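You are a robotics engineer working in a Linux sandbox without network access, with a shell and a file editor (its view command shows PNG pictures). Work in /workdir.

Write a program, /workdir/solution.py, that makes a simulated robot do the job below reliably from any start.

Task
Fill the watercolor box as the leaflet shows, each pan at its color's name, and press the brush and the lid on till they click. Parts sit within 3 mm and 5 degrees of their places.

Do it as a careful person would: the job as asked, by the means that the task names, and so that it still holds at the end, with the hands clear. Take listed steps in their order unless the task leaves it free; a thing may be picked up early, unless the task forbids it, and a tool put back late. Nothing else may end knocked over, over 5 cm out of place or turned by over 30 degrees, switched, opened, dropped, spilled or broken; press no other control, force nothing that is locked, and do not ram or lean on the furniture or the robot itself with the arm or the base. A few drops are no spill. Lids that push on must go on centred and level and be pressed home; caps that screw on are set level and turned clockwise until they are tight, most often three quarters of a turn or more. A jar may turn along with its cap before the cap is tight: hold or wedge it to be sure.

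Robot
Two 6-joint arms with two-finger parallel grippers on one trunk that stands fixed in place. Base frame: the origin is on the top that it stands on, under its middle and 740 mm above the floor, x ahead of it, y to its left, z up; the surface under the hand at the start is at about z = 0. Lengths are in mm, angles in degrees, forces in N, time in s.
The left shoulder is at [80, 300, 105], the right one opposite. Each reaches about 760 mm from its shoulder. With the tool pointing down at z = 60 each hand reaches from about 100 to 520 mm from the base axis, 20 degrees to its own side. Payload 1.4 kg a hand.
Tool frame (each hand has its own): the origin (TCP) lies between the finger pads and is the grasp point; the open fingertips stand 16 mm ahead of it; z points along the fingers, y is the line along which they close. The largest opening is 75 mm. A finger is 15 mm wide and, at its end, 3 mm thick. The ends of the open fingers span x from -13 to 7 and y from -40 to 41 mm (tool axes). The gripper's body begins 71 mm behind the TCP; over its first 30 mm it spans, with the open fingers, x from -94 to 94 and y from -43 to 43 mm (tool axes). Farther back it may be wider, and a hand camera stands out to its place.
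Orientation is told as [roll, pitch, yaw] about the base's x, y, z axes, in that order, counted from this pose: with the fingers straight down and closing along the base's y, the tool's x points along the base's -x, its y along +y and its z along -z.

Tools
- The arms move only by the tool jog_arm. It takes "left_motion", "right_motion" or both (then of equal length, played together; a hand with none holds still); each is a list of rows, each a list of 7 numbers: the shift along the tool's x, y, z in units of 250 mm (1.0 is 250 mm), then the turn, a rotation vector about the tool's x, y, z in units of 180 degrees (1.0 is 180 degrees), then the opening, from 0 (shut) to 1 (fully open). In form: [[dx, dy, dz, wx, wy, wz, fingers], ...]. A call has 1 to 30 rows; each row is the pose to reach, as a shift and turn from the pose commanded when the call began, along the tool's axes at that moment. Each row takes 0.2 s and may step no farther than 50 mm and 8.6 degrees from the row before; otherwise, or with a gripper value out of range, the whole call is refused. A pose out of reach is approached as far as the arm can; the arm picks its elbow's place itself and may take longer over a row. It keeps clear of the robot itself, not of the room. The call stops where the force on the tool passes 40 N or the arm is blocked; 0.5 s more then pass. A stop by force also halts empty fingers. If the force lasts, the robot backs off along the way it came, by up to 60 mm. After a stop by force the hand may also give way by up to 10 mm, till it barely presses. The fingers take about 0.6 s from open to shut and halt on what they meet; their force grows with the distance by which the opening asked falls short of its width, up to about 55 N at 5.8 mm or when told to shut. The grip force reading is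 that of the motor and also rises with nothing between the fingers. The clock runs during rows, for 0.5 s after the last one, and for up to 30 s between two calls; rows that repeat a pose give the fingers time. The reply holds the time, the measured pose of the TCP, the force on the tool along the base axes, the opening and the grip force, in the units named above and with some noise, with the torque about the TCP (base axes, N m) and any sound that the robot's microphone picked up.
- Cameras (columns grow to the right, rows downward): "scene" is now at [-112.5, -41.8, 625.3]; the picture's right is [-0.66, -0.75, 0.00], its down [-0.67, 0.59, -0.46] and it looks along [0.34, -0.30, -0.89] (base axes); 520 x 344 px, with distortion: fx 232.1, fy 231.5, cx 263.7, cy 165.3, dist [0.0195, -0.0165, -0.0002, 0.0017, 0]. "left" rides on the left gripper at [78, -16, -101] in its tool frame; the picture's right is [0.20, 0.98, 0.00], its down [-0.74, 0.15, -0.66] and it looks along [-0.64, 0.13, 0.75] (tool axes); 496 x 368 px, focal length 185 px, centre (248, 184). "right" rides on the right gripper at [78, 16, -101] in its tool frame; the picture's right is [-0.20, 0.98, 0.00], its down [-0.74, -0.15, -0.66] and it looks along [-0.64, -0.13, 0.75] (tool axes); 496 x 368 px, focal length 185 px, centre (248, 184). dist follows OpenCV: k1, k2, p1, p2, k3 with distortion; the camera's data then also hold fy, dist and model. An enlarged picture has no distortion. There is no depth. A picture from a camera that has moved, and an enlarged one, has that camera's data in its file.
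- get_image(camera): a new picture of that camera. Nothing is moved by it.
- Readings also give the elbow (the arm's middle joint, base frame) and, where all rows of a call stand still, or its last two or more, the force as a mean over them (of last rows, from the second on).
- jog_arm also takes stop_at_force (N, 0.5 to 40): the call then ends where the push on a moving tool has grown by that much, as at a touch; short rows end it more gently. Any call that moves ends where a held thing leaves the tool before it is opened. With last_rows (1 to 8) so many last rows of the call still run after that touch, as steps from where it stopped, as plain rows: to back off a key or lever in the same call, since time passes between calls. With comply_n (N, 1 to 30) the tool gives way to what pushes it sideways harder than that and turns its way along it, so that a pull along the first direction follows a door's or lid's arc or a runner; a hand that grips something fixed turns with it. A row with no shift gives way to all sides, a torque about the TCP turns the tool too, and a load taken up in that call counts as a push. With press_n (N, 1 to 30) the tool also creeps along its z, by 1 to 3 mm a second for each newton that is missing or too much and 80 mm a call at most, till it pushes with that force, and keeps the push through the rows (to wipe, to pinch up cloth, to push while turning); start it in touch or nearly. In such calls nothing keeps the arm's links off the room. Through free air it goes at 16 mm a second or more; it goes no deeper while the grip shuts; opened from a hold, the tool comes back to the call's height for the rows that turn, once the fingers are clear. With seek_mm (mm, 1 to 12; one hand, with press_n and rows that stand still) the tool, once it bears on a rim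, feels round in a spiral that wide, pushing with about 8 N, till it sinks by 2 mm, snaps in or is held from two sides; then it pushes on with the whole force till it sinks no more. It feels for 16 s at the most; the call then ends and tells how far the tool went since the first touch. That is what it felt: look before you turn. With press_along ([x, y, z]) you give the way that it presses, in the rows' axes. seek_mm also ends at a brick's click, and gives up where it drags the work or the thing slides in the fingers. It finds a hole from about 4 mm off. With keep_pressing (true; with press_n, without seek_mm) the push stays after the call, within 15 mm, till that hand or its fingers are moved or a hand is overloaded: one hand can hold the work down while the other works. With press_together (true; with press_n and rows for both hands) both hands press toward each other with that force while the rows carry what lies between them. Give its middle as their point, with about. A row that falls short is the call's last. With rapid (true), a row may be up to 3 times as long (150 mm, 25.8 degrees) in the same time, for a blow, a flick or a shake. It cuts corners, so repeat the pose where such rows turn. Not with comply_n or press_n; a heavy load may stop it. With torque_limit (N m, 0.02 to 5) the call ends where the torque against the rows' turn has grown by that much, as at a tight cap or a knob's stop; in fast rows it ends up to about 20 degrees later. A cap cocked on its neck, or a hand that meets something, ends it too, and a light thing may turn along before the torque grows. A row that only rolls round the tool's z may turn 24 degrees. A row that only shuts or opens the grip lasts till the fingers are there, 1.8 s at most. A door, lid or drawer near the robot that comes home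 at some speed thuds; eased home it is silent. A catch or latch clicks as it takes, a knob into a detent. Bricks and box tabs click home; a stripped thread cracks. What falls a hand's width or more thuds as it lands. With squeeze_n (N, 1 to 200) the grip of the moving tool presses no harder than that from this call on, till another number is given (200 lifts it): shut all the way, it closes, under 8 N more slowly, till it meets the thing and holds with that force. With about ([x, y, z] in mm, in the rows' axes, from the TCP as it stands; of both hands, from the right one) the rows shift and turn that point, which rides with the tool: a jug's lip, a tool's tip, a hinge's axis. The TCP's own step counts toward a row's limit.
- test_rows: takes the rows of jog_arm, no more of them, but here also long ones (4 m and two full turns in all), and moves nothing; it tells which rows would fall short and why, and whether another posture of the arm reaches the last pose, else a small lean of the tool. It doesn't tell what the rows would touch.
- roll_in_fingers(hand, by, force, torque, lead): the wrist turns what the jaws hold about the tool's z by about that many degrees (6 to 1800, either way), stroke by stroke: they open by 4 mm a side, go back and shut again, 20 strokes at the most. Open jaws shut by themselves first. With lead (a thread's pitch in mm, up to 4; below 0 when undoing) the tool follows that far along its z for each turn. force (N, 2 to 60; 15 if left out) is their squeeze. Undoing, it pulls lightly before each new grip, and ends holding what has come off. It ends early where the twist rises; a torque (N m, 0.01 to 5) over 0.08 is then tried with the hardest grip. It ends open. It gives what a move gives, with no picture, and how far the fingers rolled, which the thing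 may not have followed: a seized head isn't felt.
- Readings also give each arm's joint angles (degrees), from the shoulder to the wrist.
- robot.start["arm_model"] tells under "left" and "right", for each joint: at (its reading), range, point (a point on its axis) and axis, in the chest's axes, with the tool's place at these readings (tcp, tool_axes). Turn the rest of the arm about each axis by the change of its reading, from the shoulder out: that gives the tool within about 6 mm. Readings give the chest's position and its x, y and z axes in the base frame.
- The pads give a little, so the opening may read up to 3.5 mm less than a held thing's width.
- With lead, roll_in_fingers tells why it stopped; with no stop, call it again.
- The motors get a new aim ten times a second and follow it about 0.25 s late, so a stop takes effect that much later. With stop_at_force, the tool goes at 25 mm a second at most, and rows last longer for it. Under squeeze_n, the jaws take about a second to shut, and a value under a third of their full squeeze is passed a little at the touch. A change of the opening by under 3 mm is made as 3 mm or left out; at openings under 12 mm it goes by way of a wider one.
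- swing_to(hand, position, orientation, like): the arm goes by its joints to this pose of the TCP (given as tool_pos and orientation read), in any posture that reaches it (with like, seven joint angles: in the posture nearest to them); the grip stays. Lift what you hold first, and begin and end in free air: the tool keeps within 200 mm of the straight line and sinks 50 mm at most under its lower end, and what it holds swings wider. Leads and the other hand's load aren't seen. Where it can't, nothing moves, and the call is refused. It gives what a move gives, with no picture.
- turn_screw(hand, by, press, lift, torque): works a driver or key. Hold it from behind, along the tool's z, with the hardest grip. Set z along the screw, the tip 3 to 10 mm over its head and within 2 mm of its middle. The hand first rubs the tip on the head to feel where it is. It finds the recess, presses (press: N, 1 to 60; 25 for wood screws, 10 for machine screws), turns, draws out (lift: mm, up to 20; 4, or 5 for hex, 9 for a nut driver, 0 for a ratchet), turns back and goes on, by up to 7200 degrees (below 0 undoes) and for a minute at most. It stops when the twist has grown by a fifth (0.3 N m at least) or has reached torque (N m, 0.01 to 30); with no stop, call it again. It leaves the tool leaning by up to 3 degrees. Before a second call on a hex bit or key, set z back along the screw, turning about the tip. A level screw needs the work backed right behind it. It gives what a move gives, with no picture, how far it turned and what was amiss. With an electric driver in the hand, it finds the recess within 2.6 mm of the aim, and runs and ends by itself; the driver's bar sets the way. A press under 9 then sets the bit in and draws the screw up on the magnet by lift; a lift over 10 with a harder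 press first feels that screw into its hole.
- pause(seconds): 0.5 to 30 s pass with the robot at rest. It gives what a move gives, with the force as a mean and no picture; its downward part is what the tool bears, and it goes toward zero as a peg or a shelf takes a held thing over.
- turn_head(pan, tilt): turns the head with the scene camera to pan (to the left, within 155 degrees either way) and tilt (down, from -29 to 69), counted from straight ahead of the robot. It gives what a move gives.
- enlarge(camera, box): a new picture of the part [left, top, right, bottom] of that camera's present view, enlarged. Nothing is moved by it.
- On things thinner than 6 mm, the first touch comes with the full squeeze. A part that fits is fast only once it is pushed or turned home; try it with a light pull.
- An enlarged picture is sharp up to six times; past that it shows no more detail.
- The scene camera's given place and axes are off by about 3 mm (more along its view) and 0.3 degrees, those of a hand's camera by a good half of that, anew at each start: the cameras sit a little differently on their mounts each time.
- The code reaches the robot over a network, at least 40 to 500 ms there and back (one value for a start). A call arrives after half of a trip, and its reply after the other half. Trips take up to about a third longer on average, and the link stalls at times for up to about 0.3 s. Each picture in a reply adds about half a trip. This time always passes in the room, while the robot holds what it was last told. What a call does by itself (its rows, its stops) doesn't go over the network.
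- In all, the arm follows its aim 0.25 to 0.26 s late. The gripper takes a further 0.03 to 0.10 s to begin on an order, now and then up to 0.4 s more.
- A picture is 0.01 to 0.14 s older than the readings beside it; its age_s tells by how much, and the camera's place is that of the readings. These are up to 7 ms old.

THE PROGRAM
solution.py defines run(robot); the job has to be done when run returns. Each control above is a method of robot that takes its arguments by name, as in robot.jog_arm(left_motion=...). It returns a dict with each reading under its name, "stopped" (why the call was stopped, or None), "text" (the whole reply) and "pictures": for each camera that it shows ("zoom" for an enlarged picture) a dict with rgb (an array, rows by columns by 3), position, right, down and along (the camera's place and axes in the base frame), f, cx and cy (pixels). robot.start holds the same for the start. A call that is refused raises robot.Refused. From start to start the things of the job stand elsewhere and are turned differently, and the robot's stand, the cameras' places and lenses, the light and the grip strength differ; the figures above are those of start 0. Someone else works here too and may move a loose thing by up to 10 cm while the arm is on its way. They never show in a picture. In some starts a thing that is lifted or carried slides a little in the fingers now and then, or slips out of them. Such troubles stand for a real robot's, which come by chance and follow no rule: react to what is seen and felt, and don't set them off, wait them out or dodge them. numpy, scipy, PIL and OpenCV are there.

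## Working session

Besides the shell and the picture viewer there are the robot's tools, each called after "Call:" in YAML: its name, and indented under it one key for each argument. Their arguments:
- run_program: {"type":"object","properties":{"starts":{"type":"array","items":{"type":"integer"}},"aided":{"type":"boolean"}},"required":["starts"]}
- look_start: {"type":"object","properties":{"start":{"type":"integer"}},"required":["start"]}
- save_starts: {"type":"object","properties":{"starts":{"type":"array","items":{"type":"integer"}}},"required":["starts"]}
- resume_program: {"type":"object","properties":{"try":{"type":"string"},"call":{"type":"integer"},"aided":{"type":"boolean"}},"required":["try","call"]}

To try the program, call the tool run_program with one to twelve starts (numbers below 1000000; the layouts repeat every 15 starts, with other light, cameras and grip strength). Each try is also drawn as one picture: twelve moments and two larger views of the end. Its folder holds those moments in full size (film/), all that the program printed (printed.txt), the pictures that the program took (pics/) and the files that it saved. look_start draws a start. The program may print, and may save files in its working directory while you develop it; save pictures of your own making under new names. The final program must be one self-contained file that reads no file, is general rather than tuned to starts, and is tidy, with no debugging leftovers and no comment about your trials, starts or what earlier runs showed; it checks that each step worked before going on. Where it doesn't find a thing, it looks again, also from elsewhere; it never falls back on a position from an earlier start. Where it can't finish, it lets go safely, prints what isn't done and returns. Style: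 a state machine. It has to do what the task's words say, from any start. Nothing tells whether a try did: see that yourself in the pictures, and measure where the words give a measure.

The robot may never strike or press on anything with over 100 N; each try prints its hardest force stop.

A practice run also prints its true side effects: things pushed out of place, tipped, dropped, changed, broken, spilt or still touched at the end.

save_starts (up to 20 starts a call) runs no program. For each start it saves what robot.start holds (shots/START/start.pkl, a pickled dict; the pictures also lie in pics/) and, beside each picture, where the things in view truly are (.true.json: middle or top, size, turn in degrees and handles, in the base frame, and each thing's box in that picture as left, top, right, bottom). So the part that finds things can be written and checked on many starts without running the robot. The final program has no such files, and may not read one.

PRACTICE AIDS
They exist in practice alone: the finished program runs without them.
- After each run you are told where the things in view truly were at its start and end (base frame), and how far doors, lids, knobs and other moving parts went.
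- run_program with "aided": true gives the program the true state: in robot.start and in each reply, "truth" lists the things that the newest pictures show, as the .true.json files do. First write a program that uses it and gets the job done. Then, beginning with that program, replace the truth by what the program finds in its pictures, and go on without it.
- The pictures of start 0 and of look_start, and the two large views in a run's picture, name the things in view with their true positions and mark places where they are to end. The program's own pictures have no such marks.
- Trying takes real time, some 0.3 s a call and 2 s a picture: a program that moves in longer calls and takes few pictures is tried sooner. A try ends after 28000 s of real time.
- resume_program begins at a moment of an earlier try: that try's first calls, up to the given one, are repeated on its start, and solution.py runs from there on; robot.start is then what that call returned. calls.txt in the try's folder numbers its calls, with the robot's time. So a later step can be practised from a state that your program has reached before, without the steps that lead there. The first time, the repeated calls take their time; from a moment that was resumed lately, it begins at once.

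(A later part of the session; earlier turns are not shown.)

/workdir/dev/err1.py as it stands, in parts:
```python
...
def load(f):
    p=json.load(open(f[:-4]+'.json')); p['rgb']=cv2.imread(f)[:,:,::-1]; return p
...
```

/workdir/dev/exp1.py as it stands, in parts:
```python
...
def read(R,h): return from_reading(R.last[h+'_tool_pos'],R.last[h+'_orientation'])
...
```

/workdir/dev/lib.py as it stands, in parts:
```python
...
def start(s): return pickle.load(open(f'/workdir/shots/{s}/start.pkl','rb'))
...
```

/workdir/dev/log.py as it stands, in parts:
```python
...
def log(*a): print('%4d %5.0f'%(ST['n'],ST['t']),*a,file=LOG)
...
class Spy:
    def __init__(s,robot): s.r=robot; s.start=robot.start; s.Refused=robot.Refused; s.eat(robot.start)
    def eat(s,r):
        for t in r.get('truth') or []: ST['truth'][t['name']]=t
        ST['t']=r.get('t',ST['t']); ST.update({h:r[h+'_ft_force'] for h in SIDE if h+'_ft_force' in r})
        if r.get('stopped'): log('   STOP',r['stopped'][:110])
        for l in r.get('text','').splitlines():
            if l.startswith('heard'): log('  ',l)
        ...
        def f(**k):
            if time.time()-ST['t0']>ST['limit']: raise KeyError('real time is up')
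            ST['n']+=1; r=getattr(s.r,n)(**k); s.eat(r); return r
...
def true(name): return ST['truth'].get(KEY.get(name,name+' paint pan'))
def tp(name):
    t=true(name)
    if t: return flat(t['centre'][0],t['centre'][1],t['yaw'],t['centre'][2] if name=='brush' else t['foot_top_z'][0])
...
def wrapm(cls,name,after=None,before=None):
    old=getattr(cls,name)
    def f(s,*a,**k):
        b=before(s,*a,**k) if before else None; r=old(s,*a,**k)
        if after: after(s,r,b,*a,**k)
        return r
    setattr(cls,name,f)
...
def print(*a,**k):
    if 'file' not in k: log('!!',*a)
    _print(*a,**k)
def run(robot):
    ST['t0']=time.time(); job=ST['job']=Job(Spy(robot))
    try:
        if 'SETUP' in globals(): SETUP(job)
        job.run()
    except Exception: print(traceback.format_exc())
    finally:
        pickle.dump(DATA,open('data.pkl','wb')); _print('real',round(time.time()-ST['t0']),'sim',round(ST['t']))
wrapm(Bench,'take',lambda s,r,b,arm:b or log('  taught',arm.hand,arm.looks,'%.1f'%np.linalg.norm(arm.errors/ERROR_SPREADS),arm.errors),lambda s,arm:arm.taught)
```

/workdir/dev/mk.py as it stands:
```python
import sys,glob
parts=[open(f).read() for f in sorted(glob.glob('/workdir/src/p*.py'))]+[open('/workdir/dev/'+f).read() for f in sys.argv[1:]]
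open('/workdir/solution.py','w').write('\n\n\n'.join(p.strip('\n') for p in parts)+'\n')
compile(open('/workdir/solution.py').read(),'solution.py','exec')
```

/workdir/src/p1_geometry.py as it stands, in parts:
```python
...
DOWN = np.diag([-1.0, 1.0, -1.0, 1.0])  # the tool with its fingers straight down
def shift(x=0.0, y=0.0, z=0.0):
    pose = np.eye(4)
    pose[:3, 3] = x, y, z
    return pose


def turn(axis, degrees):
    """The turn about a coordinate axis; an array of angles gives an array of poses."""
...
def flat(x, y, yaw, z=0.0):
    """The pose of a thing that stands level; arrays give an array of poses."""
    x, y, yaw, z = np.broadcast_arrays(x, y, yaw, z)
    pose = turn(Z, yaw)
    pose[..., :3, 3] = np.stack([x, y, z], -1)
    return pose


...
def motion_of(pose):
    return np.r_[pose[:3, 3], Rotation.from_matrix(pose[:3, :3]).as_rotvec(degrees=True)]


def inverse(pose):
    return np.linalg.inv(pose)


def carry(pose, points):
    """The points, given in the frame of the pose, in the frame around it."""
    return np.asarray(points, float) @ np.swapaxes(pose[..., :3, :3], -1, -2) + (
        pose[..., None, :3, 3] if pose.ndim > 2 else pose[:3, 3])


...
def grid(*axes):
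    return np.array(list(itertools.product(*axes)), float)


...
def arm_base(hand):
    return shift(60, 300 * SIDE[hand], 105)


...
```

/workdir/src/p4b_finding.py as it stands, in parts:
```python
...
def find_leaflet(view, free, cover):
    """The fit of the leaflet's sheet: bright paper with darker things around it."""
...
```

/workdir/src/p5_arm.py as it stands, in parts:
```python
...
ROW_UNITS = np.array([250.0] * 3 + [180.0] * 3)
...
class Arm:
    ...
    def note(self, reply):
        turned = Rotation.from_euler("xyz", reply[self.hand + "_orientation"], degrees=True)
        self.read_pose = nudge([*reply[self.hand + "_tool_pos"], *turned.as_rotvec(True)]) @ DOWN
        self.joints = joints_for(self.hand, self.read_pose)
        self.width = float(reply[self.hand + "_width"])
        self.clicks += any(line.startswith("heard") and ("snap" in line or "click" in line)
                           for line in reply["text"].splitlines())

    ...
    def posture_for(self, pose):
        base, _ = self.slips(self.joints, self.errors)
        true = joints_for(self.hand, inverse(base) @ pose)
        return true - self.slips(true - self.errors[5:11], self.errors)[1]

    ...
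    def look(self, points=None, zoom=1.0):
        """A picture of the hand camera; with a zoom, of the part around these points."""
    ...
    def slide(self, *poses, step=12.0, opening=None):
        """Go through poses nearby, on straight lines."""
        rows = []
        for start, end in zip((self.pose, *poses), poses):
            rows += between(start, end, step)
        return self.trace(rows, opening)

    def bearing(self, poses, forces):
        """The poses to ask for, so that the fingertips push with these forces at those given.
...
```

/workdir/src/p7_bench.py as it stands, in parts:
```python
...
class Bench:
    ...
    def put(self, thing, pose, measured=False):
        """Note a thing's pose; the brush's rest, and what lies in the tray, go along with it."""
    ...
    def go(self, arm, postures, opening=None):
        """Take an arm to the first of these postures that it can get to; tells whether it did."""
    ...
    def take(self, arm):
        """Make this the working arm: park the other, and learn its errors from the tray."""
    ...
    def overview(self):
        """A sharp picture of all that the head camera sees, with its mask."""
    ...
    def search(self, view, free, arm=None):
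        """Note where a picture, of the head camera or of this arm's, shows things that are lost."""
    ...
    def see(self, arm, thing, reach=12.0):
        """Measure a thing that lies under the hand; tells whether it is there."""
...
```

```bash
cd /workdir; cut -c1-230 runs/025_start7/log.txt | sed -n 445,497p; cat dev/t5.py
```

```text
 410   582   tray 0.81/0.43/1 [-2.3  1.2  0.8  0.1  0.3 -2.6]
 410   582   see True - (238,-21,0.0|146) (239,-23,0.0|143) true [237.0, -22.0, 14.0] yaw 143.0 tilt 0 z [0.0, 28.0]
 410   582 CHOOSE tray right
 410   582 PREPARE lid right
 410   582 DRAG lid right
 411   586   go right True [  0. -39.  90.  84.   0.   0.]
 412   590   go left True [-61.  18.  84.  63.  -0.   0.]
 413   590   tray 0.85/0.75/4 [ 0.2  0.1 -0.   0.   0.   0. ]
 414   594   go left True [-52.  26.  72.  78.   1. -62.]
 415   594   tray 0.99/0.89/4 [ 0.4  0.  -0.3  0.1  0.   0.1]
 416   600   go left True [-72.  27.  72.  78.   2.  57.]
 417   600   tray 0.99/0.97/4 [ 0.6  0.8  0.1 -0.  -0.1 -0.1]
 417   600   taught left 3 2.0 [10.7 -5.   0.9  0.3 -0.5  0.4  0.2  0.6  2.  -0.8  1.7 -0.   0.1  0.  -0. ]
 418   605   go left True [-22.  44.  56.  17.   1.  -2.]
 419   605   see True 0.80/1.00/2 (773,21,0.0|87) (796,22,-0.0|87) true [776.0, 21.0, 30.0] yaw 86.0 tilt 0 z [0.0, 60.0]
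 419   605   stroke plan_to_swing [-47.2  48.    0. ] right c-1.7 at [-130.5   25.5   20. ] lean 62 q [11. 70. 47.  3. -3. 90.] true [776.0, 21.0, 30.0] yaw 86.0 tilt 0 z [0.0, 60.0]
 420   611   go left True [ -0. -40.  90.  84.  -0.   0.]
 422   617   go right True [10. 66. 49.  5. -4. 89.]
 425   627 CHOOSE lid right
 425   627 FIND lid right
 426   632   go right True [ -3. -40.  90.  84.  -2.  -2.]
 435   632   search lid:3
 435   632 PREPARE lid right
 435   632 DRAG lid right
 436   645   go left True [-18.  41.  61.  16.   1.  -2.]
 437   645   see False 0.56/1.00/2 (777,62,0.0|84) (777,62,0.0|84) true [780.0, 62.0, 30.0] yaw 83.0 tilt 0 z [0.0, 60.0]
 438   645   see True 0.81/1.00/4 (777,62,0.0|84) (802,62,-0.2|83) true [780.0, 62.0, 30.0] yaw 83.0 tilt 0 z [0.0, 60.0]
 438   645   stroke plan_to_swing [-44.4  50.5   0. ] right c-1.0 at [-130.5   45.5   20. ] lean 62 q [15. 67. 53.  1. -3. 90.] true [780.0, 62.0, 30.0] yaw 83.0 tilt 0 z [0.0, 60.0]
 439   655   go left True [ -0. -41.  92.  83.   0.   1.]
 441   661   go right True [14. 63. 55.  3. -4. 89.]
 444   670 CHOOSE lid right
 444   670 FIND lid right
 445   675   go right True [ -3. -40.  90.  83.  -2.  -2.]
 454   675   search lid:5
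 454   675 PREPARE lid right
 454   675 DRAG lid right
 455   689   go left True [-15.  40.  63.  14.   1.  -2.]
 456   689   see False 0.56/1.00/2 (786,102,0.0|79) (786,102,0.0|79) true [790.0, 101.0, 30.0] yaw 79.0 tilt 0 z [0.0, 60.0]
 457   689   see True 0.83/1.00/4 (786,102,0.0|79) (808,103,0.2|82) true [790.0, 101.0, 30.0] yaw 79.0 tilt 0 z [0.0, 60.0]
 457   689   stroke plan_to_swing [-42.8  51.9   0. ] right c0.0 at [-130.5   45.5   20. ] lean 62 q [ 22.  71.  45.   5. -13. -95.] true [790.0, 101.0, 30.0] yaw 79.0 tilt 0 z [0.0, 60.0]
 458   698   go left True [  3. -41.  91.  83.   3.   2.]
 460   705   go right True [ 22.  66.  49.   7. -13. -95.]
 463   714 CHOOSE lid right
 463   714 FIND lid right
 465   720   go right True [ -5. -40.  90.  84.  -4.  -4.]
 474   720   search lid:5
 474   720 PREPARE lid right
 474   720 DRAG lid right
 475   735   go left True [-12.  41.  62.  15.   1.  -2.]
 476   735   see False 0.58/1.00/2 (795,136,0.0|73) (795,136,0.0|73) true [800.0, 136.0, 30.0] yaw 73.0 tilt 0 z [0.0, 60.0]
 477   735   see True 0.82/1.00/4 (795,136,0.0|73) (818,134,0.2|73) true [800.0, 136.0, 30.0] yaw 73.0 tilt 0 z [0.0, 60.0]
 477   735 !! lid: no hand gets at it
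 477   735 RECOVER lid left
from feas import *
def bench_of(s):
    parts,tray,L,arms=layout(s)
    class R: start=start(s)
    B=Bench(R); B.leaflet.pose=L; B.put(B.tray,tray)
    for p,q in zip(B.parts,parts): B.put(p,levelled(q.pose,17 if p.kind=='brush' else 0))
    for a in B.arms: a.joints=PARKED.copy()
    return B
if __name__=='__main__':
  for s in (1,2,4,6,7,10):
    B=bench_of(s); lid=B.parts[-1]
    for p in B.parts[:-1]: p.done=True
    B.put(B.tray,B.tray.pose); t0=time.time()
    p=plan_to_draw_in(B,None)
    print(s,'tray',B.tray.pose[:2,3],round(yaw_of(B.tray.pose)),p and (p.arm.hand,round(p.cost,1),p.spot[:2,3],round(180-tilt_of(p.grip.tool))),'%.0fs'%(time.time()-t0))
    if p: B.put(B.tray,p.spot)
    for k in range(7):
        t0=time.time(); t=plan_to_pull(B,lid) or plan_to_swing(B,lid)
        if not t: print('   none','%.0fs'%(time.time()-t0)); break
        print('   lid',lid.pose[:2,3],'way',t.way,f'{t.arm.hand} c{t.cost:.1f} at {carry(inverse(lid.pose)@t.tool,(0,0,16))} lean {180-tilt_of(t.tool):.0f} q {t.arm.posture_for(t.tool).round()}','%.0fs'%(time.time()-t0))
        t.rows(); c=shift(*t.tool[:2,3])
        B.put(lid,shift(*t.way*.9)@c@turn(Z,-12*(t.push[2]==0))@inverse(c)@lid.pose)
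        c={}
        for a in B.arms:
            room=B.room(a,lid); c[a.hand]=best_plan(a,'lid',grip_costs(room,'lid',lid.pose,12,1),grip_costs(room,'lid',B.tray.pose@lid.seat,4,.3))
        if min(p.cost for p in c.values())<np.inf: print('   ok',lid.pose[:2,3],{h:(round(p.cost,1),round(180-tilt_of(p.grip.tool))) for h,p in c.items()}); break
```

```bash
cd /workdir; ls runs/025_start7 runs/025_start7/film | head -40; python3 - <<'E'
import json
for s in range(15):
    th={}
    for c in ['scene','left','right']:
        try:
            for t in json.load(open(f'shots/{s}/pics/000_{c}.true.json'))['things']: th[t['name']]=t
        except Exception as e: print(e)
    print(s,[(n.split()[0][:4]+n.split()[-1][:3],*map(int,t['centre'][:2]),int(t['yaw'])) for n,t in th.items() if n in('watercolor tray','clear lid','travel brush') or 'leaf' in n or 'instr' in n])
print(list(th))
E
```

```text
runs/025_start7:
calls.txt
data.pkl
film
film.png
log.txt
pics
printed.txt
solution.py

runs/025_start7/film:
00_0s.png
01_60s.png
02_87s.png
03_123s.png
04_154s.png
05_196s.png
06_247s.png
07_306s.png
08_377s.png
09_502s.png
10_622s.png
11_765s.png
0 [('watetra', 293, -309, -90), ('travbru', 430, -419, -75), ('clealid', 208, -689, 37)]
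1 [('watetra', 533, 147, -15), ('travbru', 385, 310, 68), ('clealid', 697, 395, 143)]
2 [('watetra', 485, -132, -109), ('travbru', 566, 114, 23), ('clealid', 796, -121, 50)]
3 [('watetra', 239, -251, -84), ('travbru', 404, -401, -84), ('clealid', 253, -592, 90)]
4 [('watetra', 503, -43, 3), ('travbru', 605, 118, -29), ('clealid', 785, -20, 83)]
5 [('watetra', 211, 64, -158), ('travbru', 449, 35, -92), ('clealid', 255, -251, 86)]
6 [('watetra', 508, -145, 74), ('travbru', 534, 63, 1), ('clealid', 785, -134, -142)]
7 [('watetra', 523, -121, 143), ('travbru', 576, 102, -30), ('clealid', 776, 21, 86)]
8 [('watetra', 284, -302, -91), ('travbru', 444, -300, -91), ('clealid', 286, -628, -6)]
9 [('watetra', 210, -241, -88), ('travbru', 398, -221, -87), ('clealid', 309, -590, 179)]
10 [('watetra', 457, -87, -108), ('clealid', 752, 42, 7), ('leaflea', 588, 252, 10)]
11 [('watetra', 256, -292, -86), ('travbru', 399, -409, -62), ('clealid', 161, -663, -24)]
12 [('watetra', 274, -252, -93), ('travbru', 388, -330, -90), ('clealid', 261, -568, 177)]
13 [('watetra', 223, -343, 99), ('travbru', 384, -419, -118), ('clealid', 331, -677, 178)]
14 [('watetra', 276, -325, -97), ('travbru', 406, -336, -81), ('clealid', 301, -596, -169)]
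['watercolor tray', 'yellow paint pan', 'orange paint pan', 'red paint pan', 'pink paint pan', 'purple paint pan', 'blue paint pan', 'teal paint pan', 'green paint pan', 'brown paint pan', 'black paint pan', 'amber vial', 'steel water cup', 'square mixing dish', 'travel brush', 'clear lid']
```

View /workdir/runs/025_start7/film.png

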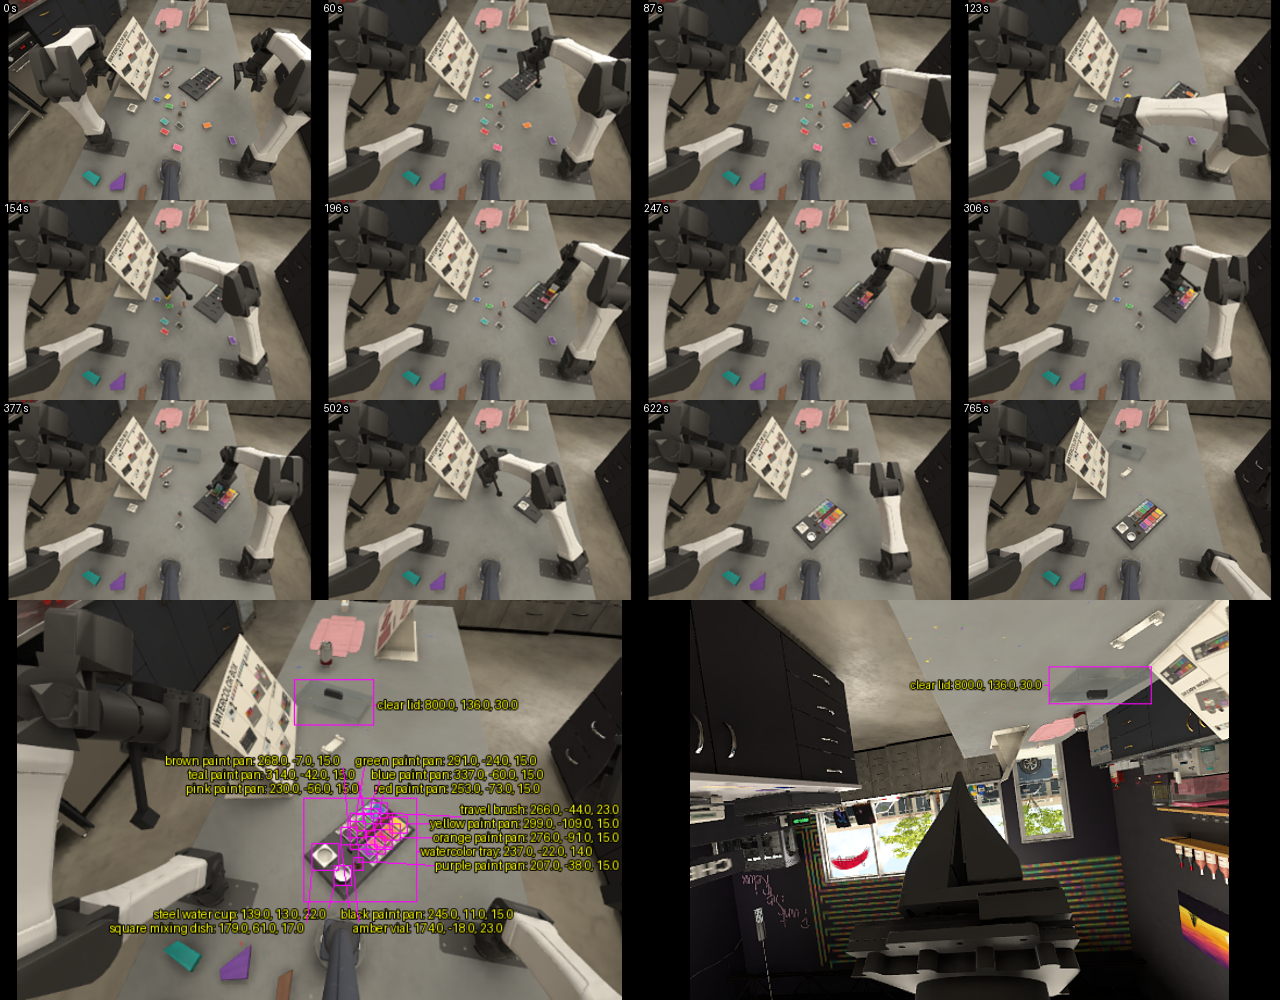

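```bash
cd /workdir; grep -h "stroke\|STROKE" runs/0{15,16,17,18,19,22,23,24,25}*/log.txt 2>/dev/null | cut -c1-210 | head -70; cat dev/feas.py | head -30
```

```text
 470   532   stroke plan_to_pull [ -79.6 -102.8    0. ] left c5.8 at [16. 52. 38.] lean 40 q [ 1. 38. 83. 18. -3. 84.] true [697.0, 395.0, 30.0] yaw 143.0 tilt 0 z [0.0, 60.0]
 487   565   stroke plan_to_pull [-45.4 -52.3   0. ] left c0.5 at [16.  34.7 38. ] lean 15 q [-5. 44. 62. 58. -1. 83.] true [610.0, 324.0, 30.0] yaw 163.0 tilt 0 z [0.0, 60.0]
 463   624   stroke plan_to_pull [-111.2  -67.3    0. ] right c7.8 at [-112.   52.   38.] lean 40 q [ 19.  59.  46.  33.   1. -83.] true [785.0, -20.0, 30.0] yaw 83.0 tilt 0 z [0.0, 60.0]
 479   656   stroke plan_to_pull [-129.8    7.7    0. ] right c1.4 at [-0.  34.7 38. ] lean 25 q [ 20.  50.  55.  48.   0. -82.] true [660.0, -146.0, 30.0] yaw 82.0 tilt 0 z [0.0, 60.0]
 440   521   stroke plan_to_pull [-129.   -16.5    0. ] right c3.0 at [-80.   34.7  38. ] lean 40 q [ 8. 53. 58. 28. -4. 90.] true [785.0, -134.0, 30.0] yaw -142.0 tilt 0 z [0.0, 60.0]
 456   549   stroke plan_to_pull [-108.1  -11.6    0. ] right c0.8 at [-80.   34.7  38. ] lean 15 q [ 19.  46.  58.  60.   1. -81.] true [663.0, -152.0, 30.0] yaw -143.0 tilt 0 z [0.0, 60.0]
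 419   605   stroke plan_to_swing [-47.2  48.    0. ] right c-1.7 at [-130.5   25.5   20. ] lean 62 q [11. 70. 47.  3. -3. 90.] true [776.0, 21.0, 30.0] yaw 86.0 tilt 0 z [0.0, 60.0]
 438   645   stroke plan_to_swing [-44.4  50.5   0. ] right c-1.0 at [-130.5   45.5   20. ] lean 62 q [15. 67. 53.  1. -3. 90.] true [780.0, 62.0, 30.0] yaw 83.0 tilt 0 z [0.0, 60.0]
 457   689   stroke plan_to_swing [-42.8  51.9   0. ] right c0.0 at [-130.5   45.5   20. ] lean 62 q [ 22.  71.  45.   5. -13. -95.] true [790.0, 101.0, 30.0] yaw 79.0 tilt 0 z [0.0, 60.0]
from lib import *
LF=pickle.load(open('leaflets.pkl','rb'))
def layout(s):
    th=truth(s); parts=job_parts()
    for p in parts:
        p.pose=tpose(th,p.name)
    by={p.name:p for p in parts}
    if s==5: by['purple'].pose=flat(109,385,20)
    if s==10: by['brush'].pose=flat(495,129,5,17)
    L=LF[s]; L=L[0] if isinstance(L,tuple) else L
    if np.shape(L)!=(4,4): L=flat(*L[:3])
    return parts,tpose(th,'tray'),L,fake_arms(s)
def room_of(arm,arms,parts,tray,L,skip=None):
    B=blocks_of('tray',tray)+blocks_of('leaflet',L)
    for p in parts:
        if p.pose is not None and p is not skip: B+=blocks_of(p.kind,p.pose)
    o=[a for a in arms.values() if a is not arm][0].balls()
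    return Room(arm,B,(np.vstack([o[0],POLE_BALLS[:,:3]]),np.r_[o[1],POLE_BALLS[:,3]]))
if __name__=='__main__':
  for s in range(15):
    parts,tray,L,arms=layout(s); out=[]
    for a in arms.values():
        t0=time.time(); r=room_of(a,arms,parts,tray,L); b=hand_balls(a.hand,75)
        w=r.route(PARKED,b,30); out.append(f'{r.left_at([a.joints,PARKED],b).round()} {None if w is None else len(w)} {time.time()-t0:.1f}s'); a.joints=PARKED
    t0=time.time()
    for p in parts:
        if p.pose is None: out.append(p.name+'?'); continue
        c={}
        for a in arms.values():
            r=room_of(a,arms,parts,tray,L,p); A=grip_costs(r,p.kind,p.pose,12,1).min(1); B=grip_costs(r,p.kind,tray@p.seat,4,.3).min(1); G=np.array([g.cost for g in grips(p.kind)])
```

```bash
cd /workdir/dev; time python3 t5.py
```

```text
1 tray [533. 147.] -15 ('left', np.float64(28.5), array([220.,   0.]), 25) 3s
   lid [697. 395.] way [-92.6  -91.25   0.  ] left c3.1 at [ 0.   34.67 38.  ] lean 40 q [ 1. 46. 70. 24. -3. 86.] 2s
   ok [613.66 312.88] {'left': (np.float64(14.1), 35), 'right': (np.float64(inf), 0)}
2 tray [ 485. -132.] -109 ('right', np.float64(25.6), array([220.,   0.]), 10) 2s
   lid [ 796. -121.] way [-129.64   -9.62    0.  ] right c4.9 at [-96.    34.67  38.  ] lean 40 q [ 16.  59.  47.  34.   3. -86.] 1s
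   lid [ 679.32 -129.66] way [-129.64   -9.62    0.  ] right c1.7 at [-64.    34.67  38.  ] lean 25 q [ 9. 47. 61. 48. -2. 85.] 1s
   ok [ 562.64 -138.32] {'left': (np.float64(inf), 0), 'right': (np.float64(4.9), 30)}
4 tray [503. -43.] 3 ('right', np.float64(30.2), array([220.,   0.]), 30) 2s
   lid [785. -20.] way [-44.14  50.76   0.  ] right c-2.5 at [-130.5   15.5   20. ] lean 62 q [ 8. 61. 64. -7. -4. 88.] 2s
   lid [771.45  13.45] way [-91.49 -92.36   0.  ] right c7.5 at [-112.   52.   38.] lean 40 q [ 24.  60.  43.  36.   3. -86.] 1s
   lid [689.11 -69.67] way [-91.49 -92.36   0.  ] right c1.9 at [-96.    34.67  38.  ] lean 25 q [ 20.  51.  52.  51.   2. -86.] 1s
   ok [ 606.77 -152.79] {'left': (np.float64(inf), 0), 'right': (np.float64(10.5), 30)}
6 tray [ 508. -145.] 74 ('right', np.float64(28.8), array([220.,   0.]), 20) 2s
   lid [ 785. -134.] way [-127.37  -26.04    0.  ] right c3.1 at [ 96.   -34.67  38.  ] lean 40 q [ 7. 52. 59. 29. -3. 86.] 1s
   lid [ 670.37 -157.44] way [-121.41  -24.82    0.  ] right c0.8 at [ 96.   -34.67  38.  ] lean 15 q [ 7. 46. 59. 60. -1. 85.] 2s
   ok [ 561.1  -179.77] {'left': (np.float64(inf), 0), 'right': (np.float64(3.6), 25)}
7 tray [ 523. -121.] 143 ('right', np.float64(26.1), array([220.,   0.]), 10) 2s
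   lid [776.  21.] way [-46.74  48.38   0.  ] right c-2.5 at [-130.5   15.5   20. ] lean 62 q [11. 63. 60. -5. -4. 88.] 1s
   none 4s
10 tray [457. -87.] -108 ('right', np.float64(25.6), array([220.,   0.]), 10) 2s
   lid [752.  42.] way [-119.01  -52.32    0.  ] left c3.9 at [-96.   0.  38.] lean 40 q [-20.  56.  51.  33.   3. -86.] 1s
   lid [644.89  -5.09] way [-119.01  -52.32    0.  ] right c1.3 at [-96.   -34.67  38.  ] lean 25 q [21. 42. 69. 44. -2. 85.] 1s
   ok [537.79 -52.18] {'left': (np.float64(inf), 0), 'right': (np.float64(4.7), 30)}
real	0m32.214s
user	0m31.159s
sys	0m0.755s
```

```bash
cd /workdir; for r in 015_start7 016_start7 016_start4 017_start4 017_start2 018_start4 018_start7; do echo == $r; ls runs/$r | tr '\n' ' '; (cat runs/$r/log.txt 2>/dev/null || cat runs/$r/printed.txt) | grep -i "drag\|lean\|pull\|lid" | cut -c1-200 | head -12; done; sed -n 1,60p dev/x6.py
```

```text
== 015_start7
calls.txt data.pkl film film.png pics printed.txt solution.py == 016_start7
calls.txt data.pkl film film.png pics printed.txt solution.py     S.play([against(arm,end,(N+d*pull)*k) for k in (.75,.5,.25,0)]+[against(arm,shift(z=h)@end,N*0) for h in (10,20,30,40,40,40)],'up'); E.robot.get_image(camera='scene')
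== 016_start4
calls.txt data.pkl film film.png pics printed.txt solution.py dist 682 lean 55 roll 90 press 6 2 way 65 F [-6. -1. 20.] [ 0. 24. -3.] off [ 2. 17.  4. -2.  1. -1.] [-0. 37. 10. -5.  1. -1.] want [-11. -59.] spot [ -3. -15.] 0
== 017_start4
calls.txt data.pkl film film.png pics printed.txt solution.py r695 roll 90 open 0 lean 50 N 10 way 75 F [10.  4. 14.] 2 F8/13 4 F5/8 end 4 0
r673 roll 90 open 40 lean 50 N 10 way 75 F [-4. -2. 13.] 6 F7/13 10 F7/10 end 10 1
r691 roll 45 open 60 lean 55 N 10 way 75 F [-4. -3. 16.] 0 F6/12 0 F6/10 end 1 0
r692 roll 90 open 0 lean 50 N 5 way 75 F [-0.  3.  8.] 1 F2/5 2 F0/-0 end 2 1
r673 roll 90 open 40 lean 50 N 5 way 75 F [1. 1. 5.] 0 F6/5 0 F8/4 end 0 0
r693 roll 45 open 60 lean 55 N 5 way 75 F [ 1. -1.  6.] -0 F5/5 -0 F7/5 end -0 0
== 017_start2
calls.txt data.pkl film film.png pics printed.txt solution.py r650 roll 35 open 70 lean 50 N 10 way 75 F [-10.  -4.  15.] -0 F-1/14 -0 F3/12 end -0 0
r628 roll 90 open 40 lean 50 N 10 way 75 F [-7.  1. 15.] 14 F8/10 15 F10/8 end 15 2
r648 roll 45 open 60 lean 55 N 10 way 75 F [-9. -1. 19.] -0 F5/13 -0 F5/12 end 3 1
r650 roll 35 open 70 lean 50 N 5 way 75 F [8. 4. 8.] -0 F5/8 -0 F9/5 end -0 0
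r650 roll 90 open 0 lean 50 N 5 way 75 F [-4. -0.  4.] -0 F4/5 -0 F2/-3 end -0 0
r627 roll 90 open 40 lean 50 N 5 way 75 F [-0.  1.  6.] -0 F2/5 -0 F7/8 end -0 0
r650 roll 45 open 60 lean 55 N 5 way 75 F [-0.  1.  9.] 1 F5/4 3 F5/4 end 3 1
== 018_start4
calls.txt data.pkl film film.png pics printed.txt solution.py ins 14 sg 1 elbow 69 r677 roll 90 open 32 lean 50 N 8 way 0 F [ 3.  1. 11.] 11 F12/6 31 F12/6 end 31 -5
ins 14 sg 1 elbow 75 r667 roll 70 open 32 lean 55 N 8 way 0 F [ 1.  1. 11.] 9 F6/8 18 F11/6 end 18 -2
ins 22 sg 1 elbow 56 r675 roll 60 open 38 lean 48 N 8 way 0 F [ 0.  0. 12.] 0 F4/12 0 F8/7 end 0 0
ins 14 sg 1 elbow 75 r665 roll 90 open 32 lean 50 N 5 way 0 F [-1.  0.  8.] 1 F8/5 1 F7/3 end 1 0
ins 14 sg 1 elbow 77 r661 roll 70 open 32 lean 55 N 5 way 0 F [-0. -0.  8.] 13 F4/5 31 F5/6 end 31 -4
ins 22 sg 1 elbow 61 r667 roll 60 open 38 lean 48 N 5 way 0 F [6. 1. 8.] 0 F7/6 0 F9/3 end 0 0
ins 14 sg 1 elbow 78 r657 roll 90 open 32 lean 50 N 11 way 0 F [ 6.  2. 14.] 9 F15/13 29 F14/14 end 28 -4
ins 14 sg 1 elbow 80 r654 roll 70 open 32 lean 55 N 11 way 0 F [-10.  -2.  18.] 6 F-5/17 6 F5/11 end 6 0
ins 22 sg 1 elbow 65 r658 roll 60 open 38 lean 48 N 11 way 0 F [ 3.  3. 20.] 1 F13/18 1 F19/12 end 1 0
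== 018_start7
calls.txt data.pkl film film.png pics printed.txt solution.py ins 14 sg 1 elbow 58 r684 roll 90 open 32 lean 50 N 8 way 0 F [-7. -3. 12.] 5 F3/10 5 F12/5 end 5 -1
ins 14 sg 1 elbow 51 r679 roll 65 open 36 lean 50 N 8 way 0 F [-2. -2. 13.] 0 F7/7 0 F8/6 end 0 0
ins 14 sg 1 elbow 62 r679 roll 70 open 32 lean 55 N 8 way 0 F [ 5.  2. 14.] 0 F19/7 0 F21/6 end 0 0
ins 14 sg 1 elbow 61 r679 roll 90 open 32 lean 50 N 5 way 0 F [3. 1. 5.] 0 F9/2 0 F10/3 end 0 0
ins 14 sg 1 elbow 51 r679 roll 65 open 36 lean 50 N 5 way 0 F [7. 4. 7.] 1 F20/4 1 F18/4 end 1 0
ins 14 sg 1 elbow 63 r678 roll 70 open 32 lean 55 N 5 way 0 F [-2. -0.  7.] 4 F-1/3 4 F3/3 end 4 -1
ins 10 sg 1 elbow 51 r669 roll 60 open 38 lean 48 N 5 way 0 F [-6. -2.  7.] 0 F-3/2 0 F1/4 end 0 0
ins 14 sg 1 elbow 63 r674 roll 90 open 32 lean 50 N 11 way 0 F [-8. -2. 19.] 7 F4/14 10 F13/10 end 10 1
ins 18 sg 1 elbow 48 r683 roll 65 open 36 lean 50 N 11 way 0 F [-2. -0. 18.] -0 F10/15 -0 F13/10 end -0 0
ins 14 sg 1 elbow 63 r678 roll 70 open 32 lean 55 N 11 way 0 F [-9. -2. 17.] 6 F4/13 6 F9/10 end 6 0
def snap(E,arm,tag,point=None,zoom=1):
    v=arm.look(point,zoom); E.data.append(('snap',pack(v),tag,arm.pose,arm.width,{n:E.robot.pose(n) for n in ('lid','brush','tray')},getattr(arm,'held',None))); return v
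KK=np.array([200,200,110,10,10,8.])
TIP=[0,0,16]
def jac(hand,q):
    F=joint_frames(hand,q); p=carry(F[-1],TIP)
    return np.array([np.r_[np.cross(f[:3,a],p-f[:3,3])/1000,f[:3,a]] for f,a in zip(F,JOINT_AXES)])
def against(arm,pose,force):
    q=arm.posture_for(pose); return q+np.degrees(jac(arm.hand,q)[:,:3]@force/KK)
class Seq:
    def __init__(s,E,arm): s.E,s.arm,s.cmd=E,arm,arm.read_pose; s.log('start')
    def log(s,tag):
        a=s.arm; r=s.E.robot.last; w=np.r_[r[a.hand+'_ft_force'],r[a.hand+'_torque']]
        s.E.data.append(('log',tag,joints_for(a.hand,s.cmd),a.joints,w,a.pose))
    def play(s,Q,tag):
        a=s.arm; P=tool_pose(a.hand,np.array(Q)); rows=[[*(motion_of(inverse(s.cmd)@p)/((250,)*3+(180,)*3)).tolist(),a.opening/75] for p in P]
        r=s.E.robot.jog_arm(**{a.hand+'_motion':rows}); a.note(r); s.cmd=P[-1]; s.log(tag)
        if r['stopped']: print('STOP',r['stopped'][:70]); s.cmd=a.read_pose; a.slide(shift(z=50)@a.pose); raise Trouble('stop')
def attempt(E,arm,roll,opening,lean,press,way,length):
    p=E.by['lid']; E.robot.get_image(camera='scene'); p.pose=E.robot.pose('lid'); b=arm_base(arm.hand)[:3,3]
    best=None; score=-1e9
    L=grid(np.linspace(-120,120,61),np.linspace(-60,60,31),(38,)); ins=np.minimum(130.5-abs(L[:,0]),70.5-abs(L[:,1])); pts=carry(p.pose,L); r=np.hypot(*(pts-b)[:,:2].T); keep=(r<r.min()+45)&(ins<30)
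    pts,ins,r=pts[keep],ins[keep],r[keep]; out=np.degrees(np.arctan2(*(pts-b)[:,1::-1].T)); B=hand_balls(arm.hand,opening)
    for sg in (1,-1):
        R=flat(pts[:,0],pts[:,1],out,38)@turn(Y,-lean)@turn(Z,roll*sg)@DOWN
        tip=np.array([-4*np.sign(R[0,2,0]) if roll<85 else 0,np.sign(R[0,2,1])*opening/2,16]); tool=R@shift(*-tip)
        q=arm.posture_for(np.array([shift(z=30)@tool,tool,shift(z=8)@tool]))
        ok=(joint_room(q).min(0)>8)&(q[...,2].min(0)>42)&(E.room(arm,p).left_at(q,B).min(0)>0)&(E.room(arm).left_at(q[2],B)>3)
        sc=np.where(ok,np.minimum(ins,22)-r/6,-1e9); i=sc.argmax()
        if sc[i]>score: score=sc[i]; best=pts[i],tool[i],q[:,i],tip; info='ins %d sg %d elbow %d'%(ins[i],sg,q[1,i,2])
    if best is None: print('no pose',roll,opening,lean); return
    c,tool,q,TIP[:]=best
    if not E.go(arm,q[0],opening): print('no way'); return
    arm.slide(shift(z=12)@tool); F0=arm.force; snap(E,arm,'drag hover'); S=Seq(E,arm)
    d=(b-c)*(1,1,0); d/=np.linalg.norm(d); d=turn(Z,way)[:3,:3]@d; N=np.array([0,0,-press]); pull=0.3*press
    S.play([against(arm,shift(z=h)@tool,N*0) for h in (6,0)]+[against(arm,tool,N*k) for k in np.r_[np.linspace(0,1,8)[1:],1]],'pressed'); snap(E,arm,'pressed'); p0=arm.pose; F1=arm.force
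    log=[]; loc=carry(inverse(p.pose),c)
    for a0 in (0,length/2):
        S.play([against(arm,shift(*d*s)@tool,N+d*pull*min(1,s/15)) for s in a0+np.linspace(0,length/2,7)[1:]],'dragged'); E.robot.get_image(camera='scene')
        log.append('%.0f F%.0f/%.0f'%((carry(E.robot.pose('lid'),loc)-c)@d,-(arm.force-F0)@d,(arm.force-F0)[2]))
    snap(E,arm,'dragged'); end=shift(*d*length)@tool
    S.play([against(arm,end,(N+d*pull)*k) for k in (.75,.5,.25,0)]+[against(arm,shift(z=h)@end,N*0) for h in (10,20,30,40,40,40)],'up'); E.robot.get_image(camera='scene')
    n=E.robot.pose('lid')
    print(info,'r%d'%np.hypot(*(c-b)[:2]),'roll',roll,'open',opening,'lean',lean,'N',press,'way',way,'F',(F1-F0).round(),*log,'end %.0f'%((carry(n,loc)-c)@d),round(yaw_of(n)-yaw_of(p.pose)))
def push_back(E,arm,back):
    p=E.by['lid']; p.pose=E.robot.pose('lid'); b=arm_base(arm.hand)[:3,3]
    c=min(carry(p.pose,grid((-45,45),(-70.5,70.5),(15,))),key=lambda c:np.linalg.norm(c-b)); out=np.degrees(np.arctan2(*(c-b)[1::-1]))
    tool=flat(c[0],c[1],out,22)@turn(Y,-62)@turn(Z,90)@DOWN@shift(z=-16)
    if E.go(arm,arm.posture_for(shift(-18,0,25)@tool),0):
        arm.slide(shift(-18)@tool,shift(back-5)@tool,shift(back-25,0,35)@tool,step=6); E.robot.get_image(camera='scene')
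def run(robot):
    E=Exp(robot); t0=time.time(); x=round(E.tray[0,3])
    try:
        for a in E.arms.values(): E.park(a,(0,))
        arm=E.arms['right']; arm.find_fingertips(arm.look(carry(arm.pose,(0,0,8)),2.5))
        E.calib(arm); E.sync(); E.y0=E.robot.pose('lid')[1,3]
        V=[(90,32,50),(65,36,50),(70,32,55),(60,38,48)]; x0=E.robot.pose('lid')[0,3]
        for press in (8,5,11):
            for v in V:
                try:
```

```bash
cd /workdir; sed -n 405,420p runs/025_start7/calls.txt | cut -c1-100; cat > dev/x10.py <<'E'
def play_from(arm,start,poses):
    rows=[[*(motion_of(inverse(start)@p)/ROW_UNITS).tolist(),0] for p in poses]
    r=arm.robot.jog_arm(**{arm.hand+'_motion':rows}); arm.note(r); return poses[-1]
def SETUP(job):
    def survey():
        b=job.bench; lid=job.part=b.parts[-1]
        pic=b.overview(); b.find_leaflet()
        for p in b.parts[:-1]: p.done=True; p.lost=False
        b.put(b.tray,tp('tray')); b.search(*pic)
        arm=job.arm=b.arms[1]; b.take(arm); base=arm_base('right')[:3,3]
        for lean,roll,inset,force in ((40,112,10,12),(44,90,10,12),(44,112,14,12),(48,90,14,12),(48,112,20,12),(52,90,20,12),(48,90,14,20),(52,90,20,20)):
          try:
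            b.robot.get_image(camera='scene'); b.put(lid,tp('lid'))
            def plan():
                spots=carry(lid.pose,grid((inset-130.5,130.5-inset),(inset-70.5,70.5-inset),(38,))); c=spots[np.linalg.norm(spots-base,axis=1).argmin()]
                T=[flat(c[0],c[1],np.degrees(np.arctan2(*(c-base)[1::-1])),38)@turn(Y,-lean)@turn(Z,roll*s)@DOWN@shift(z=-16) for s in (1,-1)]
                return c,min(T,key=lambda t:carry(inverse(t),lid.middle)[0])
            c,tool=plan(); log('VARIANT',lean,roll,inset,force,arm.posture_for(tool).round(),arm.posture_for(shift(z=25)@tool).round())
            if not b.go(arm,[arm.posture_for(shift(z=25)@tool)],0): continue
            b.see(arm,lid) or b.see(arm,lid,35); c,tool=plan(); arm.slide(shift(z=14)@tool); b.see(arm,lid); c,tool=plan(); log('  q',arm.posture_for(tool).round())
            d=(base-c)*(1,1,0); d/=np.linalg.norm(d); N=np.array([0,0,-force]); t0=tp('lid'); loc=carry(inverse(lid.pose),c)
            def moved():
                arm.look(); b.robot.get_image(camera='scene'); return '%.0f (tip %s F %s)'%((carry(tp('lid'),loc)-carry(t0,loc))@d,(carry(arm.pose,(0,0,16))-c).round(),ST['right'])
            P=[shift(z=6)@tool]+[tool]*8; cmd=play_from(arm,arm.read_pose,arm.bearing(P,np.outer(np.r_[0,np.linspace(0,1,8)],N+3.5*d))); log('  pressed',moved())
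            P=[shift(*d*s)@tool for s in np.linspace(0,36,7)[1:]]; cmd=play_from(arm,cmd,arm.bearing(P,np.outer(np.ones(6),N+3.5*d))); m=moved(); log('  pulled',m)
            if float(m.split()[0])>10:
                P=[shift(*d*s)@tool for s in np.linspace(36,0,7)]; cmd=play_from(arm,cmd,arm.bearing(P,np.outer(np.ones(7),N-2*d))); log('  pushed',moved())
            P=[P[-1]]*4+[shift(z=z)@P[-1] for z in (8,16,25)]; play_from(arm,cmd,arm.bearing(P,np.outer([.75,.5,.25,0,0,0,0],N))); log('  up',moved())
          except (Trouble,b.robot.Refused) as e: log('trouble',e)
        job.arm=None
    job.survey=survey
E
cd dev; python3 mk.py log.py x10.py
```

```text
405 569.2 s jog_arm
406 574.1 s jog_arm
407 578.2 s jog_arm
408 579.5 s jog_arm
409 581.6 s jog_arm
410 582.0 s get_image
411 586.5 s jog_arm
412 590.5 s jog_arm
413 590.9 s get_image
414 594.2 s jog_arm
415 594.6 s get_image
416 599.7 s jog_arm
417 600.1 s get_image
418 604.9 s jog_arm
419 605.2 s enlarge
420 611.1 s jog_arm
```

Call:
resume_program:
  try: "025_start7"
  call: 411
  aided: true

```text
start 7: the program crashed; ended at 587 s after 0 calls; force stops 0; side effects: none; picture: runs/029_start7/film.png
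truly, at the start (base frame, mm): watercolor tray middle [523.0, -121.0, 14.0], turned 143.0 degrees; yellow paint pan middle [376.0, 64.0, 7.0], turned 63.0 degrees; orange paint pan middle [234.0, -151.0, 7.0], turned -157.0 degrees; red paint pan middle [167.0, 48.0, 7.0], turned -19.0 degrees; pink paint pan middle [103.0, -20.0, 7.0], turned -11.0 degrees; purple paint pan middle [179.0, -262.0, 7.0], turned -75.0 degrees; blue paint pan middle [347.0, 121.0, 7.0], turned 167.0 degrees; teal paint pan middle [219.0, 57.0, 7.0], turned -28.0 degrees; green paint pan middle [313.0, 46.0, 7.0], turned -6.0 degrees; brown paint pan middle [341.0, -29.0, 7.0], turned 95.0 degrees; black paint pan middle [208.0, -20.0, 7.0], turned -34.0 degrees; amber vial middle [273.0, -14.0, 15.0], turned -178.0 degrees; steel water cup middle [464.0, 87.0, 14.0], turned 91.0 degrees; square mixing dish middle [267.0, 239.0, 9.0], turned -10.0 degrees; travel brush middle [576.0, 102.0, 17.0], turned -30.0 degrees; clear lid middle [776.0, 21.0, 30.0], turned 86.0 degrees
truly, at the end (base frame, mm): watercolor tray middle [237.0, -22.0, 14.0], turned 143.0 degrees; yellow paint pan middle [299.0, -109.0, 15.0], turned -37.0 degrees; orange paint pan middle [276.0, -91.0, 15.0], turned 143.0 degrees; red paint pan middle [253.0, -73.0, 15.0], turned -38.0 degrees; pink paint pan middle [230.0, -56.0, 15.0], turned -37.0 degrees; purple paint pan middle [207.0, -38.0, 15.0], turned 143.0 degrees; blue paint pan middle [337.0, -60.0, 15.0], turned 143.0 degrees; teal paint pan middle [314.0, -42.0, 15.0], turned -37.0 degrees; green paint pan middle [291.0, -24.0, 15.0], turned -37.0 degrees; brown paint pan middle [268.0, -7.0, 15.0], turned 143.0 degrees; black paint pan middle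 [245.0, 11.0, 15.0], turned 143.0 degrees; amber vial middle [174.0, -18.0, 23.0], turned 145.0 degrees; steel water cup middle [139.0, 13.0, 22.0], turned 68.0 degrees; square mixing dish middle [179.0, 61.0, 17.0], turned -37.0 degrees; travel brush middle [266.0, -44.0, 23.0], turned 142.0 degrees; clear lid middle [776.0, 21.0, 30.0], turned 86.0 degrees
Traceback (most recent call last):
  File "solution.py", line 2249, in run
    ST['t0']=time.time(); job=ST['job']=Job(Spy(robot))
                                        ~~~^^^^^^^^^^^^
  File "solution.py", line 1820, in __init__
    self.bench = Bench(robot)
                 ~~~~~^^^^^^^
  File "solution.py", line 1300, in __init__
    self.arms = [Arm(robot, hand) for hand in SIDE]
                 ~~~^^^^^^^^^^^^^
  File "solution.py", line 944, in __init__
    self.told_mount = inverse(self.read_pose) @ View.of(robot.start["pictures"][hand]).camera
                                                        ~~~~~~~~~~~~~~~~~~~~~~~^^^^^^
KeyError: 'left'
```

```bash
cd /workdir; python3 - <<'E'
s=open('dev/log.py').read()
s=s.replace("""s.r=robot; s.start=robot.start; s.Refused=robot.Refused; s.eat(robot.start)
""","""
        s.r=robot; s.start=dict(robot.start); s.Refused=robot.Refused
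        if 'left' not in s.start.get('pictures',{}) or 'scene' not in s.start['pictures']:
            s.start=dict(robot.pause(seconds=0.5)); s.start['pictures']={}; ST['n']+=4
            for c in ('left','right','scene'): r=robot.get_image(camera=c); s.start['pictures'][c]=r['pictures'][c]; s.eat(r)
        s.eat(s.start)
""").replace("def __init__(s,robot): \n","def __init__(s,robot):\n")
s=s.replace("""        if 'SETUP' in globals(): SETUP(job)
""","""        if 'STATE' in globals(): restore(job,pickle.loads(STATE))
        if 'SETUP' in globals(): SETUP(job)
""").replace("pickle.dump(DATA,open('data.pkl','wb'));","pickle.dump(DATA,open('data.pkl','wb')); pickle.dump(SAVED,open('states.pkl','wb'));")
s+='''SAVED={}
def things(b): return [b.tray,b.leaflet,b.rest,*b.parts]
def snapshot(job):
    b=job.bench; import copy
    SAVED[ST['n']]=copy.deepcopy(dict(arms=[{k:v for k,v in vars(a).items() if k not in('robot','load','read_pose','joints','width')} for a in b.arms],things=[vars(t) for t in things(b)],
        bench={k:v for k,v in vars(b).items() if k in('leaflet_merit','tray_is_rough','footholds')},arm=job.arm and job.arm.hand))
def restore(job,S):
    b=job.bench
    for o,d in zip(b.arms+things(b)+[b],S['arms']+S['things']+[S['bench']]): vars(o).update(d)
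    job.arm=next((a for a in b.arms if a.hand==S['arm']),None)
    def survey(): b.overview(); return job.choose
    job.survey=survey
wrapm(Job,'choose',before=snapshot)
'''
open('dev/log.py','w').write(s)
open('dev/mk.py','w').write('''import sys,glob,pickle
def extra(f):
    if ':' in f:
        r,n=f.split(':'); return 'STATE=%r'%pickle.dumps(pickle.load(open(f'/workdir/runs/{r}/states.pkl','rb'))[int(n)])
    return open('/workdir/dev/'+f).read()
parts=[open(f).read() for f in sorted(glob.glob('/workdir/src/p*.py'))]+[extra(f) for f in sys.argv[1:]]
open('/workdir/solution.py','w').write('\\n\\n\\n'.join(p.strip('\\n') for p in parts)+'\\n')
compile(open('/workdir/solution.py').read(),'solution.py','exec')
''')
E
cd dev; python3 mk.py log.py x10.py
```

```text
(no output)
```

Call:
resume_program:
  try: "025_start7"
  call: 411
  aided: true

```text
start 7: the program ran to its end; ended at 770 s after 150 calls; force stops 2, the hardest at 40 N; side effects: none; picture: runs/030_start7/film.png
truly, at the start (base frame, mm): watercolor tray middle [523.0, -121.0, 14.0], turned 143.0 degrees; yellow paint pan middle [376.0, 64.0, 7.0], turned 63.0 degrees; orange paint pan middle [234.0, -151.0, 7.0], turned -157.0 degrees; red paint pan middle [167.0, 48.0, 7.0], turned -19.0 degrees; pink paint pan middle [103.0, -20.0, 7.0], turned -11.0 degrees; purple paint pan middle [179.0, -262.0, 7.0], turned -75.0 degrees; blue paint pan middle [347.0, 121.0, 7.0], turned 167.0 degrees; teal paint pan middle [219.0, 57.0, 7.0], turned -28.0 degrees; green paint pan middle [313.0, 46.0, 7.0], turned -6.0 degrees; brown paint pan middle [341.0, -29.0, 7.0], turned 95.0 degrees; black paint pan middle [208.0, -20.0, 7.0], turned -34.0 degrees; amber vial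 middle [273.0, -14.0, 15.0], turned -178.0 degrees; steel water cup middle [464.0, 87.0, 14.0], turned 91.0 degrees; square mixing dish middle [267.0, 239.0, 9.0], turned -10.0 degrees; travel brush middle [576.0, 102.0, 17.0], turned -30.0 degrees; clear lid middle [776.0, 21.0, 30.0], turned 86.0 degrees
truly, at the end (base frame, mm): watercolor tray middle [237.0, -22.0, 14.0], turned 143.0 degrees; yellow paint pan middle [299.0, -109.0, 15.0], turned -37.0 degrees; orange paint pan middle [276.0, -91.0, 15.0], turned 143.0 degrees; red paint pan middle [253.0, -73.0, 15.0], turned -38.0 degrees; pink paint pan middle [230.0, -56.0, 15.0], turned -37.0 degrees; purple paint pan middle [207.0, -38.0, 15.0], turned 143.0 degrees; blue paint pan middle [337.0, -60.0, 15.0], turned 143.0 degrees; teal paint pan middle [314.0, -42.0, 15.0], turned -37.0 degrees; green paint pan middle [291.0, -24.0, 15.0], turned -37.0 degrees; brown paint pan middle [268.0, -7.0, 15.0], turned 143.0 degrees; black paint pan middle [245.0, 11.0, 15.0], turned 143.0 degrees; amber vial middle [174.0, -18.0, 23.0], turned 145.0 degrees; steel water cup middle [139.0, 13.0, 22.0], turned 68.0 degrees; square mixing dish middle [179.0, 61.0, 17.0], turned -37.0 degrees; travel brush middle [266.0, -44.0, 23.0], turned 142.0 degrees; clear lid middle [659.0, -32.0, 71.0], turned 136.0 degrees
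Not done: lid
real 258 sim 770
```

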